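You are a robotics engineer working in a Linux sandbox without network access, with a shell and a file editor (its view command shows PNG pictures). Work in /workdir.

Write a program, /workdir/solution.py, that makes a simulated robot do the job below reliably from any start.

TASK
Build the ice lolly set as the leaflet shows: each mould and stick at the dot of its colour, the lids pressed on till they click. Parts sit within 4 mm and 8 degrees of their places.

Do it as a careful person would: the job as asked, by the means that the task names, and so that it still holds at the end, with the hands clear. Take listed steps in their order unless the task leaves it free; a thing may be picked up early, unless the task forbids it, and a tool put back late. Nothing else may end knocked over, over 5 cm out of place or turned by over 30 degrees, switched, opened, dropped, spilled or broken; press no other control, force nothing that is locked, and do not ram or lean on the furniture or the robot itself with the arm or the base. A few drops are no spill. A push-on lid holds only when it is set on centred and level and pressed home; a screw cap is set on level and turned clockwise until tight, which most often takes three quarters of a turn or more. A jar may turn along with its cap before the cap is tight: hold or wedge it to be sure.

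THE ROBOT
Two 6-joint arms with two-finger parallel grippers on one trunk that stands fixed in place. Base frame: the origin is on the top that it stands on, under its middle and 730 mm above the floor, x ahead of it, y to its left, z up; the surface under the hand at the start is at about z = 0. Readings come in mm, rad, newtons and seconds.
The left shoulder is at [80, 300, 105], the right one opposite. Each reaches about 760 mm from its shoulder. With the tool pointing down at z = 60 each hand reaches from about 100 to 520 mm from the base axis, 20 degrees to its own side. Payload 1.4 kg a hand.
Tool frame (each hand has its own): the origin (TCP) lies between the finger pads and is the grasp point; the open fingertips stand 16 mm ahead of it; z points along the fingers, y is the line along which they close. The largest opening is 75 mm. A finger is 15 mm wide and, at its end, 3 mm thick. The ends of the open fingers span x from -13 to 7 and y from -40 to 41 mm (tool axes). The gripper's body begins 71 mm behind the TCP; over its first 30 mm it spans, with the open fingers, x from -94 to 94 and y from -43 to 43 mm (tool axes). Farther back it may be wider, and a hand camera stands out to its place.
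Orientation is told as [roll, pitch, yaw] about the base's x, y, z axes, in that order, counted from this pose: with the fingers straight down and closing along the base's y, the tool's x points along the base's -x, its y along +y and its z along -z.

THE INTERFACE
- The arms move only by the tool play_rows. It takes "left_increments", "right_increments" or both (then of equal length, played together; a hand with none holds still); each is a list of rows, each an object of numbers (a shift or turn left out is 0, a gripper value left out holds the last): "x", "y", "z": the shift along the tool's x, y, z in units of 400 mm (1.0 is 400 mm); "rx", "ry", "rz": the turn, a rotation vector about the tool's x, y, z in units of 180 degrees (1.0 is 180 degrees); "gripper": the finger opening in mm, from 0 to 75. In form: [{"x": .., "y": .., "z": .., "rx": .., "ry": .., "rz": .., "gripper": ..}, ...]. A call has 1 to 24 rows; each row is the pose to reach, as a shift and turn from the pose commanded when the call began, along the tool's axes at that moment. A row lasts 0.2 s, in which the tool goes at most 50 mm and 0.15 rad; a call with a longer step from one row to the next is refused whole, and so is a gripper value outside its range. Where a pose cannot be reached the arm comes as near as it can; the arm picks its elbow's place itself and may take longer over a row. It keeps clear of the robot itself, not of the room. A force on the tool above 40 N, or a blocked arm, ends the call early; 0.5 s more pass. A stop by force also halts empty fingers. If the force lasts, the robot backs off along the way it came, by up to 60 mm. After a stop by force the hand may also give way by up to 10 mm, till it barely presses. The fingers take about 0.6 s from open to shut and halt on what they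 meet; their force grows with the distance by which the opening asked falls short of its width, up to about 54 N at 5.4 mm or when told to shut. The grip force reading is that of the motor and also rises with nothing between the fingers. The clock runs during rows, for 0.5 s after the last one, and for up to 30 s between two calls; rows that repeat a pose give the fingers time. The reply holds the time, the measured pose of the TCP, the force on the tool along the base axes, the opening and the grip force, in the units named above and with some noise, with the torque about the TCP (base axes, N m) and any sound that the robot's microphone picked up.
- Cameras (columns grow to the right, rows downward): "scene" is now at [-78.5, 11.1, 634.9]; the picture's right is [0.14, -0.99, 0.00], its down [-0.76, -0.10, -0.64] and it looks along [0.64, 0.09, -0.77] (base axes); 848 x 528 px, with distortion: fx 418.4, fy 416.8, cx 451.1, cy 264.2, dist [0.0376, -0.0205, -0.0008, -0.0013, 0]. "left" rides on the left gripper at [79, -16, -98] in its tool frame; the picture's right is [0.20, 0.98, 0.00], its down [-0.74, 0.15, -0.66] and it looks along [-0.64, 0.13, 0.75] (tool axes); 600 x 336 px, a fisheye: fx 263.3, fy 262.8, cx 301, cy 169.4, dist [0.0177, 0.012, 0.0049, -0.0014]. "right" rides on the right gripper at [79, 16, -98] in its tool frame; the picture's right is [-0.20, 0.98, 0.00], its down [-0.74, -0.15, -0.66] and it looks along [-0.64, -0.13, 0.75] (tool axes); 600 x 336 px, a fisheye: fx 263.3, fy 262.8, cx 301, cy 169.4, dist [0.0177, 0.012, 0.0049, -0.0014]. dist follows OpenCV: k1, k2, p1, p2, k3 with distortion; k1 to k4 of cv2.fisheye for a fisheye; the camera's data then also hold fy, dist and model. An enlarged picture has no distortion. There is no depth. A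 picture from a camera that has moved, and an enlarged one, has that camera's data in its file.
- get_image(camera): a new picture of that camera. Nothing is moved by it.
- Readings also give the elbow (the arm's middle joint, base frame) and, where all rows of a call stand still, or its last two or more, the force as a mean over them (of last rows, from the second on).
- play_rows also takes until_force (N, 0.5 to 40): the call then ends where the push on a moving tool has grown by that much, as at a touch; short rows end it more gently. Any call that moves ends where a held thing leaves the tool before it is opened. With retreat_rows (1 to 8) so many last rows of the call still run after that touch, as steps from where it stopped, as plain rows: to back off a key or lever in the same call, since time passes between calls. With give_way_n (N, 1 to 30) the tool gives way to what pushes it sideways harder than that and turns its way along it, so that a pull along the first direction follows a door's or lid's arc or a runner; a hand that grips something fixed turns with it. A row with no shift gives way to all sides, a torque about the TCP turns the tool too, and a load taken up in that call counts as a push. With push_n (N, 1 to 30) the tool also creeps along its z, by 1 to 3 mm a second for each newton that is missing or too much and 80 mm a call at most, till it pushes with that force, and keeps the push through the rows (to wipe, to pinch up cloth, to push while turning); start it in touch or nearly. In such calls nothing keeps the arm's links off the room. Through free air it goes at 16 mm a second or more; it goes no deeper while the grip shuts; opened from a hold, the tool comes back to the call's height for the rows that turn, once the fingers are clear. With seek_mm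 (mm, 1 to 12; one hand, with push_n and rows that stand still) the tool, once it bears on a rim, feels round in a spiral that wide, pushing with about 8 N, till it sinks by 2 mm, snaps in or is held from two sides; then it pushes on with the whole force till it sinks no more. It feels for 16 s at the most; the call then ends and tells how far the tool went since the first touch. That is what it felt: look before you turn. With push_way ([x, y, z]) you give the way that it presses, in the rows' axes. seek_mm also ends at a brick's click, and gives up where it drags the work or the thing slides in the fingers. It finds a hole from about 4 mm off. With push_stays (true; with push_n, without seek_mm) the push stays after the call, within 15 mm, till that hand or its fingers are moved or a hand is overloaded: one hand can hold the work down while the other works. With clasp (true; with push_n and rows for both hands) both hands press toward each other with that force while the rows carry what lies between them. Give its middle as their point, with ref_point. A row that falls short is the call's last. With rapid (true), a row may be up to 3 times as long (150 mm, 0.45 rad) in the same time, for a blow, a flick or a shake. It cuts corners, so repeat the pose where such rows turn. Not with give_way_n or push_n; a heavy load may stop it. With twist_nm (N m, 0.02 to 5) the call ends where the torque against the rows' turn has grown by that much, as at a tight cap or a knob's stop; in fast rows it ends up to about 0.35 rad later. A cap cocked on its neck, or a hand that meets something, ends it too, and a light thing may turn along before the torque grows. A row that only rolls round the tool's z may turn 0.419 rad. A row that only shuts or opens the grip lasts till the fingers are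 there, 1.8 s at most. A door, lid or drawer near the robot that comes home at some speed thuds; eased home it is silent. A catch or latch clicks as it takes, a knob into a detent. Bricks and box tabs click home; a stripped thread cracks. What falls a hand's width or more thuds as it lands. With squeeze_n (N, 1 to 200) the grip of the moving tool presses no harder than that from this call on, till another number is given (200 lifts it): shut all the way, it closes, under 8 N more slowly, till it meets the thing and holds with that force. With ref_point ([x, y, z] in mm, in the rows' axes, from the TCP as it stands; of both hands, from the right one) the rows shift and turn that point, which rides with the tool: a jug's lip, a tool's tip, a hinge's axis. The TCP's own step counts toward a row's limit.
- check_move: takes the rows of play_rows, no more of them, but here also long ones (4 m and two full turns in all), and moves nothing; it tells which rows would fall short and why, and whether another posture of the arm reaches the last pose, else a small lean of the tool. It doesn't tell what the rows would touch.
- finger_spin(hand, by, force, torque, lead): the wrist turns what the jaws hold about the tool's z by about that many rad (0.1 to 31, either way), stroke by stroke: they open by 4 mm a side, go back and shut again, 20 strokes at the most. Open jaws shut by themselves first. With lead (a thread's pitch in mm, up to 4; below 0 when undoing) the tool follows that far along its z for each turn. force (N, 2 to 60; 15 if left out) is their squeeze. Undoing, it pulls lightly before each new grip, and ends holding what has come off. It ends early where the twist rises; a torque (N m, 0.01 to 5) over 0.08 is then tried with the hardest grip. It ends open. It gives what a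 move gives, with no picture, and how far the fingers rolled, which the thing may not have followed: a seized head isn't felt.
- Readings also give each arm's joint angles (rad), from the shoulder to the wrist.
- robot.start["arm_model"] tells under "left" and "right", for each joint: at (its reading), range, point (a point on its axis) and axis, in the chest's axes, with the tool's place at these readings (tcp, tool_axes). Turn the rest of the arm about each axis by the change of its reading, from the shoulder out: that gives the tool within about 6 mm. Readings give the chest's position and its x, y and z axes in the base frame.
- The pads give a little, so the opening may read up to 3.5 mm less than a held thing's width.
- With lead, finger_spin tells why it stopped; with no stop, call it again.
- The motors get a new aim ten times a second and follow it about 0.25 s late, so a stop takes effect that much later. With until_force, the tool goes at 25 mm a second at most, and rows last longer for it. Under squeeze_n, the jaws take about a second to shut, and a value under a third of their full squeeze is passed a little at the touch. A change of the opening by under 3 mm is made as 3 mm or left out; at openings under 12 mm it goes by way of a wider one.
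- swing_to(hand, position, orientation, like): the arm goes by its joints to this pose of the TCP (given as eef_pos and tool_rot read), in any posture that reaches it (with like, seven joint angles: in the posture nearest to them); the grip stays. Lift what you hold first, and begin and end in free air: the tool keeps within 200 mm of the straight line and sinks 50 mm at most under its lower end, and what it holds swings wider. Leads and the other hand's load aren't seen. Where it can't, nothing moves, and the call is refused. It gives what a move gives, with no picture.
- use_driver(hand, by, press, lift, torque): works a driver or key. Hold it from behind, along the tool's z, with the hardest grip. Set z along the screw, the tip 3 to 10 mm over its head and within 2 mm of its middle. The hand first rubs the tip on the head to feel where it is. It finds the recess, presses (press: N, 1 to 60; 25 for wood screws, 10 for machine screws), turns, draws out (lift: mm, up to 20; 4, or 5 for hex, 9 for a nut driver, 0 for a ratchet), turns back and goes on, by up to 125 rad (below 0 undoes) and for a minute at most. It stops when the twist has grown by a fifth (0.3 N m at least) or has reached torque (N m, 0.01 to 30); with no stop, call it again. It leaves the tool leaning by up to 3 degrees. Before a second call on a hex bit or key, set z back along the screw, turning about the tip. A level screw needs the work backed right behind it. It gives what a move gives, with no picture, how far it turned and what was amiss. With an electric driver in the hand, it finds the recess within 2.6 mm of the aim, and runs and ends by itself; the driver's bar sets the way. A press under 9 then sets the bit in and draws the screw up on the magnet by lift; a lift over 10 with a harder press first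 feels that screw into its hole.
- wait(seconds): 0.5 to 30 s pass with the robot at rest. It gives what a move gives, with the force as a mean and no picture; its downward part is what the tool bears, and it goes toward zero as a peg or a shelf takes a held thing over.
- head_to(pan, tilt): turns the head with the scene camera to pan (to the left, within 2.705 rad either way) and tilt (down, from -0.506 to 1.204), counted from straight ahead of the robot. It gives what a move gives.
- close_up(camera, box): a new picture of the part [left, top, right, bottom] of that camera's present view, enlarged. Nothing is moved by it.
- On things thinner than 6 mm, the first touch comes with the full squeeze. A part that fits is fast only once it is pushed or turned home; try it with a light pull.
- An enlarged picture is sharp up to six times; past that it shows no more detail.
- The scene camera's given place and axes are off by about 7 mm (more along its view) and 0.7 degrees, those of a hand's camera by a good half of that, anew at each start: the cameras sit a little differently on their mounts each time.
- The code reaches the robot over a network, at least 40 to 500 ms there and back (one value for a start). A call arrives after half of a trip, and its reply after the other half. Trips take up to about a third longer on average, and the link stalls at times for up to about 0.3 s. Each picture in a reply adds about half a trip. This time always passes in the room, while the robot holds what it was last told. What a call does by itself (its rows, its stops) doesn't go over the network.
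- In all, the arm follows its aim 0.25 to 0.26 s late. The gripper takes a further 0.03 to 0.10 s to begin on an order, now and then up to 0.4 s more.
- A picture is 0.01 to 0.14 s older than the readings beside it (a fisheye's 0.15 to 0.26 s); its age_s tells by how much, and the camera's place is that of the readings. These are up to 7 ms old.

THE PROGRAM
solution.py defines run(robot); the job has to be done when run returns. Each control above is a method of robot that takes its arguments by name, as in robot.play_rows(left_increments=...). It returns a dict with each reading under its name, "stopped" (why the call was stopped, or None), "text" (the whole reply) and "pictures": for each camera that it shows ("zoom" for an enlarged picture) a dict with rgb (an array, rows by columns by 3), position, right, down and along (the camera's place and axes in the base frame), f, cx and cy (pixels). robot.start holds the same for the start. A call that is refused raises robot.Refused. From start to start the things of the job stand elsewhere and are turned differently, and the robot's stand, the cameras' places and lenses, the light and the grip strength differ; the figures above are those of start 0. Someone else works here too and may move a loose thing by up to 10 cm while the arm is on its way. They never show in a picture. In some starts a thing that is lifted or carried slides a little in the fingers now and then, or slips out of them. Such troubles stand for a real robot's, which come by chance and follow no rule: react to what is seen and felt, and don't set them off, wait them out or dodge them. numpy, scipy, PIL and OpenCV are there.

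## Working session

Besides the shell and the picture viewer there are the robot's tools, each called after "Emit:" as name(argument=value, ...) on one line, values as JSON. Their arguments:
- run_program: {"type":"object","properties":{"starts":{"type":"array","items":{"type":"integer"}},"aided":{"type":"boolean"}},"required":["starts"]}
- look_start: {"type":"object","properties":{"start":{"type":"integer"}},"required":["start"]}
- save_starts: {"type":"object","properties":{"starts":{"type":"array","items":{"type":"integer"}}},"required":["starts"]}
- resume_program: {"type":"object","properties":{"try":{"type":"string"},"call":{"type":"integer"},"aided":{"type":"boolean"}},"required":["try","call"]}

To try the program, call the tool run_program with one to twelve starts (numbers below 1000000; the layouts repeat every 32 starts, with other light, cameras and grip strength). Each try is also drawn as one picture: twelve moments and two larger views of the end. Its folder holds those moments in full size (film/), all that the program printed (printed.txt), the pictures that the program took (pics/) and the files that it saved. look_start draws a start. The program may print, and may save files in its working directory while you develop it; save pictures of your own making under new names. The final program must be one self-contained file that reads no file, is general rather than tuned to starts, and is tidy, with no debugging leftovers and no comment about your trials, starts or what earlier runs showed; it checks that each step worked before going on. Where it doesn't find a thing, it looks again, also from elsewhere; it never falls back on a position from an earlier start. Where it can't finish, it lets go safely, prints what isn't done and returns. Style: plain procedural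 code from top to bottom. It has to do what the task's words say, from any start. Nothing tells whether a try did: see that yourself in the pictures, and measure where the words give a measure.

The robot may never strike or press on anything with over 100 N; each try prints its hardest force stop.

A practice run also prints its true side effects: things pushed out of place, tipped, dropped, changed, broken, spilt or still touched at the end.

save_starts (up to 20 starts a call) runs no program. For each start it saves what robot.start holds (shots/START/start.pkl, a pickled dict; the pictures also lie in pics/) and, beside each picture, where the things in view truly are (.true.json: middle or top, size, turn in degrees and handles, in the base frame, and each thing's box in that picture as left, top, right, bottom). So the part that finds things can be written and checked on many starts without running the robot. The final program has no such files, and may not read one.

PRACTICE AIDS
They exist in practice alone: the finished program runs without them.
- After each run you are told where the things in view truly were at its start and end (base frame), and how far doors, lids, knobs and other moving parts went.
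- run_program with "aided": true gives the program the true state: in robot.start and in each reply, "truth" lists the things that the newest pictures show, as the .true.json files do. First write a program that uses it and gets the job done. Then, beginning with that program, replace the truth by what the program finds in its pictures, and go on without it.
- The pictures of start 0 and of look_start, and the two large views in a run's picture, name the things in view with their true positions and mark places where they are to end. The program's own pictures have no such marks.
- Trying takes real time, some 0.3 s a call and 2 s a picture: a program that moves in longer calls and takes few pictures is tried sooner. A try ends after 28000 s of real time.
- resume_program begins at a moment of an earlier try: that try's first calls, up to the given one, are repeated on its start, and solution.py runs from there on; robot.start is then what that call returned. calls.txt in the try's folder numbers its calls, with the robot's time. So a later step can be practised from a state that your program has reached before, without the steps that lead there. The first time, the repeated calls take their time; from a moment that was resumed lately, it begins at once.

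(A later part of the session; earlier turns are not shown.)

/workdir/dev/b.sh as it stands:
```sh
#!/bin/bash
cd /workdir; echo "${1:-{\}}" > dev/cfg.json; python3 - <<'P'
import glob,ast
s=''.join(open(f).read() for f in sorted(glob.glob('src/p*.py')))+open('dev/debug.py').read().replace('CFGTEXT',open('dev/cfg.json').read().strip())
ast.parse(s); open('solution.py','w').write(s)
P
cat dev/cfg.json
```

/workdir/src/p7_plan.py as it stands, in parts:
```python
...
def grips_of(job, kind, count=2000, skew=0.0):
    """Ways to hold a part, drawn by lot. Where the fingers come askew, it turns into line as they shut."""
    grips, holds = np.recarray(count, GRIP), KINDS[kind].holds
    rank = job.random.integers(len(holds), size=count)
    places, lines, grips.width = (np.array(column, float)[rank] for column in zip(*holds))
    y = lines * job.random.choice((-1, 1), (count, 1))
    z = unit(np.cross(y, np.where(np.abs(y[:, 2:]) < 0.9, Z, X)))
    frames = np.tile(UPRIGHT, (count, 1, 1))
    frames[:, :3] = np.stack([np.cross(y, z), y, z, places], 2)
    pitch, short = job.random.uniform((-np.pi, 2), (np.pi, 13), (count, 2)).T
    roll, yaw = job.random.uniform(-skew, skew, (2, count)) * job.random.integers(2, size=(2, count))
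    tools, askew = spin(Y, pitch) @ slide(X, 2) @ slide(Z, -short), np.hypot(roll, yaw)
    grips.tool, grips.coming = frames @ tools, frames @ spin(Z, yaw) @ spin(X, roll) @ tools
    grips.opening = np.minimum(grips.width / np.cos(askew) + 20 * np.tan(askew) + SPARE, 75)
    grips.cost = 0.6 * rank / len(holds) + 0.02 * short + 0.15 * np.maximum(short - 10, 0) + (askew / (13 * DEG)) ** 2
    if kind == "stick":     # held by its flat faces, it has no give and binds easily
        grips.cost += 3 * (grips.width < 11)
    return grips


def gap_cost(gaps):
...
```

```bash
cd /workdir; sed -n 1,290p src/p8*.py
```

```text
# ---------------------------------------------------------------- handling parts

def stand_of(job):
    return [job.base] + [item for item in job.parts if item.seat is not None]


def play_of(item, shift=1.5, rise=0.5, tilt=1.5, yaw=2.0):
    return freedom([item], upright_frame(item), spread(shift, rise, tilt, yaw))


def slip_of(arm, share=1.0):
    """How the held part may have moved: mostly along the pads, and turning between them. A thin one lies flat on them."""
    tilt = (0.15 if arm.width < 11 else 1.5 * share) * DEG
    return freedom([arm.held], arm.T, (3 * share, 0.8 * share, 3 * share, tilt, 5 * share * DEG, tilt))


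def look(job, arm, points, targets, freedoms, rough=()):
    """Fits the targets to close views from the hand and from the head, and puts the hand's pose right."""
    views = [close_view(job, camera, points) for camera in (arm.hand, "scene")]
    riders = [views[0]] + ([] if arm.held is None else [arm.held])
    doubt = spread(1 + norm(arm.T[:2, 3] - job.base.T[:2, 3]) / 120, 1.2, 0.3, 0.3)
    fit(views, targets, freedoms + [freedom(riders, arm.T, doubt), freedom(views[1:], arm.T, spread(0.5, 0.5, 0.02, 0.02))],
        everything(job), (3, 2, 1.2, 0.7, 0.4, 0.3), rough)
    T = views[0].T @ inv(arm.mount)
    arm.fix, arm.T = T @ inv(arm.T) @ arm.fix, T
    if arm.held is not None:
        arm.grasp = inv(T) @ arm.held.T
    return views


def plain_to_see(item):
    return item.match > 0.55 and item.support > 0.45 * item.seen and item.seen > 0.8 * item.shape.radius


def around(item, margin):
    return corners_of(item) + margin * unit(corners_of(item) - middle_of(item))


def try_poses(job, views, item, poses, play):
    """While the item does not fit the views well, fits it from each of these poses, and keeps the best."""
    best = item.support, item.match, item.seen, item.T
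    for rough in ((), (9, 6, 4)):
        for T in poses:
            if best[1] < 0.78:
                item.T = T
                fit(views, [item], [play()], everything(job), (3, 2, 2, 1.2, 0.7, 0.4, 0.3), rough)
                best = max(best, (item.support, item.match, item.seen, item.T), key=lambda trial: trial[0])
    item.support, item.match, item.seen, item.T = best


def see_held(job, arm, *others):
    """Finds how the part lies in the fingers, also where it has slid or lies in one of the other ways."""
    item, expected = arm.held, arm.grasp
    views = look(job, arm, around(item, 12), [item], [slip_of(arm)])
    slips = [(0, 0, turn) for turn in (0, 18, -18, 45, -45)] + [(8, 0, 0), (-8, 0, 0), (0, 8, 0), (0, -8, 0)]
    grasps = [*others] + [pose((x, 0, z), Y * turn * DEG) @ expected for x, z, turn in slips]
    try_poses(job, views, item, arm.T @ grasps, lambda: slip_of(arm, 3))
    arm.grasp = inv(arm.T) @ item.T if plain_to_see(item) else expected
    item.T = arm.T @ arm.grasp
    return views


def take_hold(job, arm, item, grip):
    """Shuts the fingers on the item, which comes into line with them, and checks that they hold it."""
    set_fingers(job, arm, 0, 45)
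    if not max(grip.width - 5, 1) < arm.opening < grip.opening - SPARE + 3:
        set_fingers(job, arm, grip.opening)
        raise Stuck(f"the fingers missed the {item.colour} {item.kind}")
    off = offset(arm.T, item.T @ grip.coming @ inv(arm.T)) * (1, 0, 1, 0, 1, 0)
    arm.held, arm.width, arm.grasp, item.sunk = item, grip.width, pose(off[:3], off[3:]) @ inv(grip.tool), -1


def present_grip(arm):
    return np.rec.array([(inv(arm.grasp), arm.width, inv(arm.grasp), arm.width + SPARE, 0)], GRIP)


def let_go(job, arm):
    set_fingers(job, arm, arm.width + 9)
    arm.held = None


def come_to(job, arm, item, tool, opening):
    """Takes the hand to just over a pose in the item's axes, after a close look at the item."""
    expected = item.T
    travel(job, arm, link_angles(arm, above(arm, item.T @ tool, STANDOFF)), opening)
    settle(job, arm, above(arm, item.T @ tool, STANDOFF - 8), 3, 2)
    loose = 0.1 if in_holder(item) else 1
    views = look(job, arm, around(item, 12), [item], [play_of(item, 4, 0.5, 2 * loose, 4 * loose)], (5,))
    try_poses(job, views, item, [expected], lambda: play_of(item, 12, 3, 10 * loose, 12 * loose))
    check_side(views, item, everything(job))
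    if not plain_to_see(item):
        forget(job, item)
        if job.failures % 2:
            survey(job, arm.hand)
        raise Stuck(f"the {item.colour} {item.kind} is not where it was")
    if not alike_poses(item.kind, item.T, expected, 9, 12 * DEG):
        raise Stuck(f"the {item.colour} {item.kind} has moved")
    settle(job, arm, above(arm, item.T @ tool, 24), 1.5, 3)


def leave(job, arm, item, T):
    """Takes the hand off the item, and sees whether it lies at T."""
    reach(job, arm, above(arm, arm.T, STANDOFF))
    item.T, item.shifts = T, item.shifts + 1
    put_at_rest(job, item)
    look(job, arm, around(item, 25), [item], [play_of(item, 4, 0.5, 2, 4)])
    if not plain_to_see(item):
        forget(job, item)


def drag(job, arm, item, touch, shift):
    come_to(job, arm, item, touch, 0)
    T = item.T @ touch
    settle(job, arm, raised(T, 5), 1.2, 3)
    reach(job, arm, raised(T, -2), 3)
    press(job, arm, 3)
    reach(job, arm, arm.T, force=3)
    reach(job, arm, shift @ T, 4, force=3)
    leave(job, arm, item, shift @ item.T)


def foot_shows(view, item):
    uv = pixels(view, carry(item.T, np.outer(range(6, 20), Z)))
    return (likeness(colours_at(view, uv[None]), item.colour, pale=True) * in_picture(view, uv)).mean() > 0.5


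def pick(job, arm, item, grip):
    come_to(job, arm, item, grip.coming, grip.opening)
    lying, lift, may_jam = item.T, lift_for(job, item) + 4, in_holder(item)
    if norm(settle(job, arm, lying @ grip.coming, 1.1, 4)) > 5:
        raise Stuck(f"something is in the way of the {item.colour} {item.kind}")
    take_hold(job, arm, item, grip)
    T = pose(np.clip((lying - arm.T @ arm.grasp)[:3, 3], -2, 2)) @ arm.T
    reach(job, arm, above(arm, T, max(lift, STANDOFF), lift), 7)
    check_hold(arm)
    views = see_held(job, arm, inv(grip.coming) @ grip.tool @ arm.grasp)
    if may_jam and item.match < 0.85 and not any(foot_shows(view, item) for view in views):
        settle(job, arm, T, 1.5, 2)
        let_go(job, arm)
        leave(job, arm, item, lying)
        raise Stuck(f"the {item.colour} stick jams in its holder and lifts the tray")


def hand_over(job, plan):
    """The other hand takes the part, which is held up for it."""
    item, giver, taker, grip = plan.item, plan.arm, other_arm(job, plan.arm), plan.second
    travel(job, giver, link_angles(giver, plan.meeting @ inv(giver.grasp)))
    see_held(job, giver)
    travel(job, taker, link_angles(taker, item.T @ grip.tool @ slide(Z, -STANDOFF)), grip.opening)
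    look(job, taker, around(item, 12), [item], [play_of(item, 2, 2, 2, 2)], (4,))
    giver.grasp = inv(giver.T) @ item.T
    check_hold(giver)
    if not plain_to_see(item):
        raise Stuck(f"the {taker.hand} camera does not make out the {item.colour} {item.kind}")
    settle(job, taker, item.T @ grip.tool @ slide(Z, -22), 1.5, 3)
    if norm(settle(job, taker, item.T @ grip.tool, 0.8, 3)) > 4:
        raise Stuck("the hands are in each other's way")
    take_hold(job, taker, item, grip)
    let_go(job, giver)
    reach(job, giver, giver.T @ slide(Z, -STANDOFF))
    check_hold(taker)
    park(job, giver)
    see_held(job, taker)


def find_stand(job):
    """Finds the base anew, with all that stands on it; says whether it has moved."""
    stand, before = stand_of(job), job.base.T
    T = base_by_dots(job, wide_view(job, "scene"))
    if T is not None and gap_between(T, before)[0] > 4:
        for item in stand:
            item.T = T @ inv(before) @ item.T
    view = close_view(job, "scene", around(job.base, 25))
    dots = dots_on(job.base, job.dots)
    marks = dots + [job.base] + seated(job, "deck")
    fit([view], marks, [freedom(stand + dots, job.base.T, spread(8, 0.01, 0.002, 3))], everything(job),
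        (4, 3, 2, 1.2, 0.7, 0.4, 0.3))
    if sum(plain_to_see(mark) * (1 if mark.kind == "dot" else 3) for mark in marks) < 3:
        raise Stuck("the stand is not to be seen")
    return norm(corners_of(job.base) - carry(before, job.base.shape.corners), axis=1).max() > 2


def aim(job, arm, x, afresh=False):
    """Looks at the held part together with its seat and all that stands near. Gives the tool's pose for the part to be home.

    From close by the part hides its seat, which is then taken to be much where it was seen before.
    """
    item, hosts = arm.held, hosts_of(job, arm.held.kind, x)
    marks = [mark for kind in KINDS for mark in seated(job, kind) if abs(mark.seat - x) < 45 or "deck" in (kind, item.kind)]
    for mark in marks if afresh else ():
        if mark.kind != "deck":
            mark.T = nearest_pose(mark, seat_pose(job, mark.kind, mark.seat))
    sway = np.array([1.3, 0.7, 0.2, 0.7 * DEG, 1 * DEG, 0.8 * DEG]) * (1 if afresh else 0.35)
    freedoms = [slip_of(arm, 0.5), freedom(stand_of(job), job.base.T, spread(1, 0.02, 0.01, 0.3))]
    freedoms += [freedom([mark], mark.T @ pose(mark.shape.middle), sway) for mark in marks]
    mouth = carry(drawn_pose(job, item.kind, x), square(KINDS[item.kind].depth - 12, 70, 70))
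    look(job, arm, np.vstack([around(item, 6), mouth]), [item, job.base] + marks, freedoms)
    if afresh and any(host.match < 0.35 and host.seen > host.shape.radius for host in hosts):
        raise Stuck(f"the seat of the {item.colour} {item.kind} is not as it was")
    if not plain_to_see(item):
        see_held(job, arm)
    if not plain_to_see(item):
        raise Stuck(f"the {item.colour} {item.kind} does not show in the fingers")
    return nearest_pose(item, seat_pose(job, item.kind, x)) @ inv(arm.grasp)


def press(job, arm, force):
    """Pushes straight down with about this force, and eases off again."""
    bent = np.clip(arm.q + yielding(arm, arm.angles, force), JOINT_LOW, JOINT_HIGH)
    play(job, arm, list(between(arm, [arm.command, bent], 7)[1:]))
    play(job, arm, list(between(arm, [arm.command, arm.q], 15)[1:]))


def height_over(arm, home):
    """How far the held part still has to go down."""
    return (arm.T @ arm.grasp - home @ arm.grasp)[2, 3]


def press_on(job, arm, home):
    """Presses the lid harder and harder till it clicks, unless it stands on the mould's rim."""
    clicks = job.clicks
    reach(job, arm, raised(home, -1), 3)
    for force in (8, 22, 31, 40):
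        if job.clicks == clicks and (force < 10 or height_over(arm, home) < 4):
            press(job, arm, force)
    return job.clicks > clicks


def slide_in(job, arm, home, depth):
    """Lowers the part in stages, with a light push wherever it sticks. A stick that binds in its slot is left to slide home."""
    for height in [*range(depth - 14, 3, -13), 0]:
        settle(job, arm, raised(home, height - 1.5), 1.2, 2)
        if arm.held.kind == "stick" and height + 3 < height_over(arm, home) < depth - 11:
            reach(job, arm, raised(home, height_over(arm, home)))
            return True
        for force in (4, 8, 13):
            if height_over(arm, home) > (height + 3 if height else 1) and (force < 10 or height_over(arm, home) < depth - 3):
                press(job, arm, force)
        if height_over(arm, home) > height + 3:
            return False
    return True


def insert(job, arm, x):
    """Lines the part up over its seat and lowers it in. Says whether it went home; if not, it is lifted again."""
    depth = KINDS[arm.held.kind].depth
    home = aim(job, arm, x, afresh=True)
    settle(job, arm, raised(home, depth + 14), 2, 2)
    for _ in range(3):
        settle(job, arm, raised(home, depth + 5), 1.2, 3)
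        before, home = home, aim(job, arm, x)
        if norm((home @ arm.grasp - before @ arm.grasp)[:3, 3] * (1, 1, 0.5)) < 1.8:
            break
    settle(job, arm, raised(home, depth + 2), 0.6 if depth < 30 else 0.9, 7)
    done = press_on(job, arm, home) if arm.held.kind == "lid" else slide_in(job, arm, home, depth)
    if not done:
        reach(job, arm, raised(home, depth + 20), 7)
    return done


def in_place(job, item, x):
    T = drawn_pose(job, item.kind, x)
    level = abs(middle_of(item)[2] - carry(T, item.shape.middle)[2]) < 2
    return plain_to_see(item) and level and alike_poses(item.kind, item.T, T, 3.2, (12 if item.kind == "filler" else 6) * DEG)


def place(job, arm, x):
    item = arm.held
    for _ in range(3):
        costs, goals = seat_costs(job, arm, item, x, present_grip(arm), -2)
        if not np.isfinite(costs[0]):
            raise Stuck(f"the {item.colour} {item.kind} lies badly in the fingers")
        travel(job, arm, link_angles(arm, raised(goals[0] @ inv(arm.grasp), KINDS[item.kind].depth + 20)))
        if not find_stand(job):
            break
    if not any(insert(job, arm, x) for _ in range(3)):
        raise Stuck(f"the {item.colour} {item.kind} does not go in")
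    let_go(job, arm)
    item.seat = x
    reach(job, arm, above(arm, arm.T, STANDOFF))
    item.T = nearest_pose(item, seat_pose(job, item.kind, x))
    marks = [item] + (hosts_of(job, item.kind, x) or [job.base])
    views = look(job, arm, around(item, 25), marks, [play_of(item, 2, 2, 3, 3)])
    if item.kind != "lid" and not in_place(job, item, x):
        item.seat = None
        try_poses(job, views, item, [raised(item.T, height) for height in (0, 8)], lambda: play_of(item, 8, 8, 10, 10))
        if not plain_to_see(item):
            forget(job, item)
        raise Stuck(f"the {item.colour} {item.kind} is not in its place")
```

```bash
cd /workdir; sed -n 290,560p src/p8*.py
```

```text
def free_spot(job, arm, x):
    """A pose in which the held part can be let go on the table, and from which it is easy to bring to its seat."""
    item, kind, count = arm.held, KINDS[arm.held.kind], 2500
    things, held_at = obstacles(job, item), item.T
    for ways, drop in ((kind.steady, 0), (kind.steady, 6), ([0], 0), (kind.steady, 15), (range(len(kind.rests)), 30)):
        rests = np.array([resting(item.kind, None, kind.rests[k] @ same, 0, np.zeros(3)).T for k in ways for same in kind.same])
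        poses = spin(Z, job.random.uniform(-np.pi, np.pi, count)) @ rests[job.random.integers(len(rests), size=count)]
        poses[:, :2, 3] += job.random.uniform((130, -450), (520, 450), (count, 2))
        free = clearance(balls_of(thing(item.kind, T=poses)), [other for other in things if other.kind != "table"], 70)
        poses, free = raised(poses[free > 15], drop), free[free > 15]
        costs = awkwardness(arm, poses @ inv(arm.grasp), np.full(len(poses), arm.width + 9), 8, things) - free / 30
        trials = []
        for k in best_few(costs + (poses[:, 2, 2] < 0.9), 12):
            item.T = raised(poses[k], -drop)
            trials.append((costs[k] + min(plan_for(job, item, x, False).cost, 7), k))
        item.T = held_at
        if trials:
            return poses[min(trials)[1]]
    raise Stuck(f"there is no room to put the {item.colour} {item.kind} down")


def put_in_holder(job, arm, T):
    """Stands the held stick in the holder at T."""
    item, tray = arm.held, next(tray for tray in job.fixtures if tray.kind == "stick tray")
    place, marks = inv(tray.T) @ T, [tray] + list(filter(in_holder, job.parts))
    travel(job, arm, link_angles(arm, raised(T @ inv(arm.grasp), HOLDER + 20)))
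    for height in (HOLDER + 14, HOLDER + 5):
        settle(job, arm, raised(tray.T @ place @ inv(arm.grasp), height), 1.2, 3)
        look(job, arm, np.vstack([around(item, 6), carry(T, square(0, 120, 60))]), [item] + marks,
             [slip_of(arm, 0.5), freedom(marks, T, spread(2, 0.01, 0.002, 1))])
    if not plain_to_see(item) or tray.match < 0.5:
        raise Stuck(f"the {item.colour} stick does not show over its holder")
    home = tray.T @ place @ inv(arm.grasp)
    settle(job, arm, raised(home, HOLDER + 2), 0.9, 7)
    if not slide_in(job, arm, home, HOLDER):
        reach(job, arm, raised(home, HOLDER + 20), 7)
        raise Stuck(f"the {item.colour} stick does not go into the holder")
    let_go(job, arm)
    leave(job, arm, item, tray.T @ place)


def put_down(job, arm):
    """Sets the held part on a free spot of the table, or a stick in a holder if it can."""
    item, x = arm.held, seat_for(job, arm.held)
    plan = plan_by_holder(job, item, x, arm, present_grip(arm))
    if plan.cost < np.inf and job.failures < 7:
        return put_in_holder(job, arm, plan.holder)
    T = free_spot(job, arm, x)
    travel(job, arm, link_angles(arm, above(arm, T @ inv(arm.grasp), STANDOFF)))
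    settle(job, arm, raised(T @ inv(arm.grasp), 6), 1.5, 3)
    settle(job, arm, raised(T @ inv(arm.grasp), -2), 1, 3)
    let_go(job, arm)
    leave(job, arm, item, T)


# ---------------------------------------------------------------- the job

AHEAD, ASIDE = (0, 0.9), [(0.7, 0.95), (-0.7, 0.95), (0, 1.2)]      # the head's pan and tilt


def empty_seats(job):
    """The seats that are still empty in the first unfinished step, each as kind, colour and place along the base."""
    row = list(zip(job.dots, SEATS))[::-1]
    steps = {"frame": [("blue", x) for x in SOCKETS], "deck": [("blue", 0)], "mould": row,
             "lid": [("white", x) for _, x in row], "stick": row, "filler": [("pink", FILLER_SEAT)]}
    for kind, seats in steps.items():
        empty = [(kind, colour, x) for colour, x in seats if not seated(job, kind, x)]
        if empty:
            return empty
    return []


def seat_for(job, item):
    return next(x for _, colour, x in empty_seats(job) if colour == item.colour)


def back_off(job, arm):
    """Where the hand is close to something, takes it up or back, whichever leaves it more room."""
    things = obstacles(job, arm.held) + parts_now(other_arm(job, arm))
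    poses = [arm.T, above(arm, arm.T, 35), arm.T @ pose(-Z * 35)]
    gaps = clearance(arm_balls(arm, link_angles(arm, np.array(poses)), arm.opening, arm.held is not None), things)
    if gaps[0] < 8:
        reach(job, arm, poses[1] if gaps[1] > min(gaps[2], 4) else poses[2])


def clear_hands(job):
    """After a step that failed: backs the hands off and parks the empty ones. Gives the arm that holds a part, if any."""
    take_in(job, job.robot.wait(seconds=1))
    for arm in sorted(job.arms.values(), key=lambda arm: arm.held is not None):
        if lost_hold(arm):
            forget(job, arm.held)
            arm.held = None
        back_off(job, arm)
        if arm.held is None:
            park(job, arm)
    return next((arm for arm in job.arms.values() if arm.held is not None), None)


def go_on_with(job, arm):
    """Tries again to seat the held part, first as it is and then with the other hand. Failing that, puts it down."""
    item, x = arm.held, seat_for(job, arm.held)
    see_held(job, arm)
    if job.failures < 3 and np.isfinite(seat_costs(job, arm, item, x, present_grip(arm), -2)[0][0]):
        return place(job, arm, x)
    plan = cheapest(plan_passing(job, item, x, arm, present_grip(arm)))
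    if job.failures > 4 or plan.cost == np.inf:
        return put_down(job, arm)
    hand_over(job, plan)
    place(job, other_arm(job, arm), x)


def all_found(job):
    return not any(missing(job, colour) for colour in WANTED)


def look_round(job, ways):
    """Looks for the parts that are not known with the head, ahead first and then these other ways."""
    survey(job, "scene")
    if ways and not all_found(job):
        for pan, tilt in ways:
            if not all_found(job):
                turn_head(job, pan, tilt)
                survey(job, "scene")
        turn_head(job, *AHEAD)
        wide_view(job, "scene")


def look_from_above(job, colour, kind):
    """Looks for a part with the hands' cameras, over the stand and over each patch of the table."""
    for spot in [middle_of(job.base)[:2]] + [(x, side * y) for y in (170, 420) for x in (240, 460) for side in (1, -1)]:
        arm = job.arms["left" if spot[1] > 0 else "right"]
        for angles in viewpoints(job, arm, square(20, 200, 200, spot), 2):
            if kind in missing(job, colour):
                travel(job, arm, angles)
                take_in(job, job.robot.wait(seconds=0.5))
                survey(job, arm.hand)
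        park(job, arm)


def find_in_seats(job):
    """A part that is missing may have dropped into its seat. A lid there has yet to be pressed on."""
    for kind, colour, x in empty_seats(job):
        if kind in missing(job, colour):
            item = thing(kind, colour, seat_pose(job, kind, x))
            view = close_view(job, "scene", around(item, 25))
            fit([view], [item], [play_of(item, 2, 2, 3, 3)], everything(job), (3, 2, 1.2, 0.7, 0.4, 0.3))
            if plain_to_see(item):
                job.parts.append(item)


def take_stock(job):
    """Makes sure that the loose parts lie where they are thought to, and looks for those that don't."""
    forget_the_gone(job)
    if not all_found(job):
        park_both(job)
        find_stand(job)
        find_in_seats(job)
        look_round(job, ASIDE if job.failures else [])
    find_stick_tray(job)
    for kind, colour, x in empty_seats(job):
        if job.failures > 1 and kind in missing(job, colour):
            look_from_above(job, colour, kind)
        for item in loose_parts(job):
            if (item.kind, item.colour) == (kind, colour) and kind != "lid" and in_place(job, item, x):
                item.seat = x


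def turn_head(job, pan, tilt):
    take_in(job, job.robot.head_to(pan=pan, tilt=tilt))


def prepare(job):
    """Finds the base, the room and the parts, and calibrates both arms."""
    turn_head(job, *AHEAD)
    for arm in job.arms.values():
        play(job, arm, [PARKED])
    for pan, tilt in [AHEAD] + ASIDE:
        turn_head(job, pan, tilt)
        if find_base(job):
            break
    else:
        raise Stuck("the base is not to be seen")
    turn_head(job, *AHEAD)
    view = wide_view(job, "scene")
    find_room(job, view)
    look_round(job, ASIDE)
    find_trays(job, view)
    for arm in job.arms.values():
        for _ in range(3):
            seen, moved = calibrate(job, arm), find_stand(job)
            if seen and not moved:
                break
        else:
            raise Stuck(f"the {arm.hand} camera does not make out the base")


def fill_a_seat(job):
    plan = choose(job, empty_seats(job))
    arm = plan.arm
    park(job, other_arm(job, arm))
    if hasattr(plan, "shift"):
        return drag(job, arm, plan.item, plan.touch, plan.shift)
    pick(job, arm, plan.item, plan.grip)
    if plan.meeting is not None:
        hand_over(job, plan)
        arm = other_arm(job, arm)
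    if plan.x is None:
        put_down(job, arm)
    else:
        place(job, arm, plan.x)


def build(job):
    for _ in range(70):
        try:
            holder = clear_hands(job) if job.failures else None
            if holder is not None:
                go_on_with(job, holder)
            else:
                take_stock(job)
                if not empty_seats(job):
                    return
                fill_a_seat(job)
            job.failures = 0
        except Stuck as why:
            job.failures += 1
            if job.failures > 7:
                raise
            print("Trying again:", why)


def finish(job):
    """Takes the hands clear, and tells what is not done."""
    if job.base is not None:
        for _ in range(3):
            try:
                holder = clear_hands(job)
                if holder is not None:
                    put_down(job, holder)
                    park(job, holder)
                break
            except Stuck as why:
                print("The hands are not yet clear:", why)
    left = [f"{item.colour} {item.kind}" for item in loose_parts(job)]
    left += [f"{colour} {kind} (not found)" for colour in WANTED for kind in missing(job, colour)]
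    print("Not in place: " + ", ".join(left) if left else "The set is built.")


def run(robot):
    job = Record(robot=robot, arms={hand: new_arm(robot.start, hand) for hand in SIDE}, white={}, lenses={},
                 scene_mount=np.eye(4), room=[thing("table", T=UPRIGHT), thing("trunk", T=UPRIGHT)], fixtures=[],
                 parts=[], base=None, dots=None, clicks=0, failures=0, random=np.random.default_rng(0))
    try:
        prepare(job)
        build(job)
    except Stuck as why:
        print("Giving up:", why)
    finish(job)
```

```bash
cd /workdir; cp -r src src_bak6; python - <<'E'
import re
p='src/p7_plan.py'
s=open(p).read()
s=s.replace('''    if kind == "stick":     # held by its flat faces, it has no give and binds easily
        grips.cost += 3 * (grips.width < 11)
''','''    if kind == "stick":     # held by its flat faces, it has no give and binds easily
        grips.cost += 3 * (grips.width < 11)
    if kind == "lid":       # held by its long sides, it tips easily
        grips.cost += 0.8 * (grips.width < 40)
''')
open(p,'w').write(s)
E
dev/b.sh '{}'; python -c "import ast;ast.parse(open('solution.py').read())"
```

```text
{}
```

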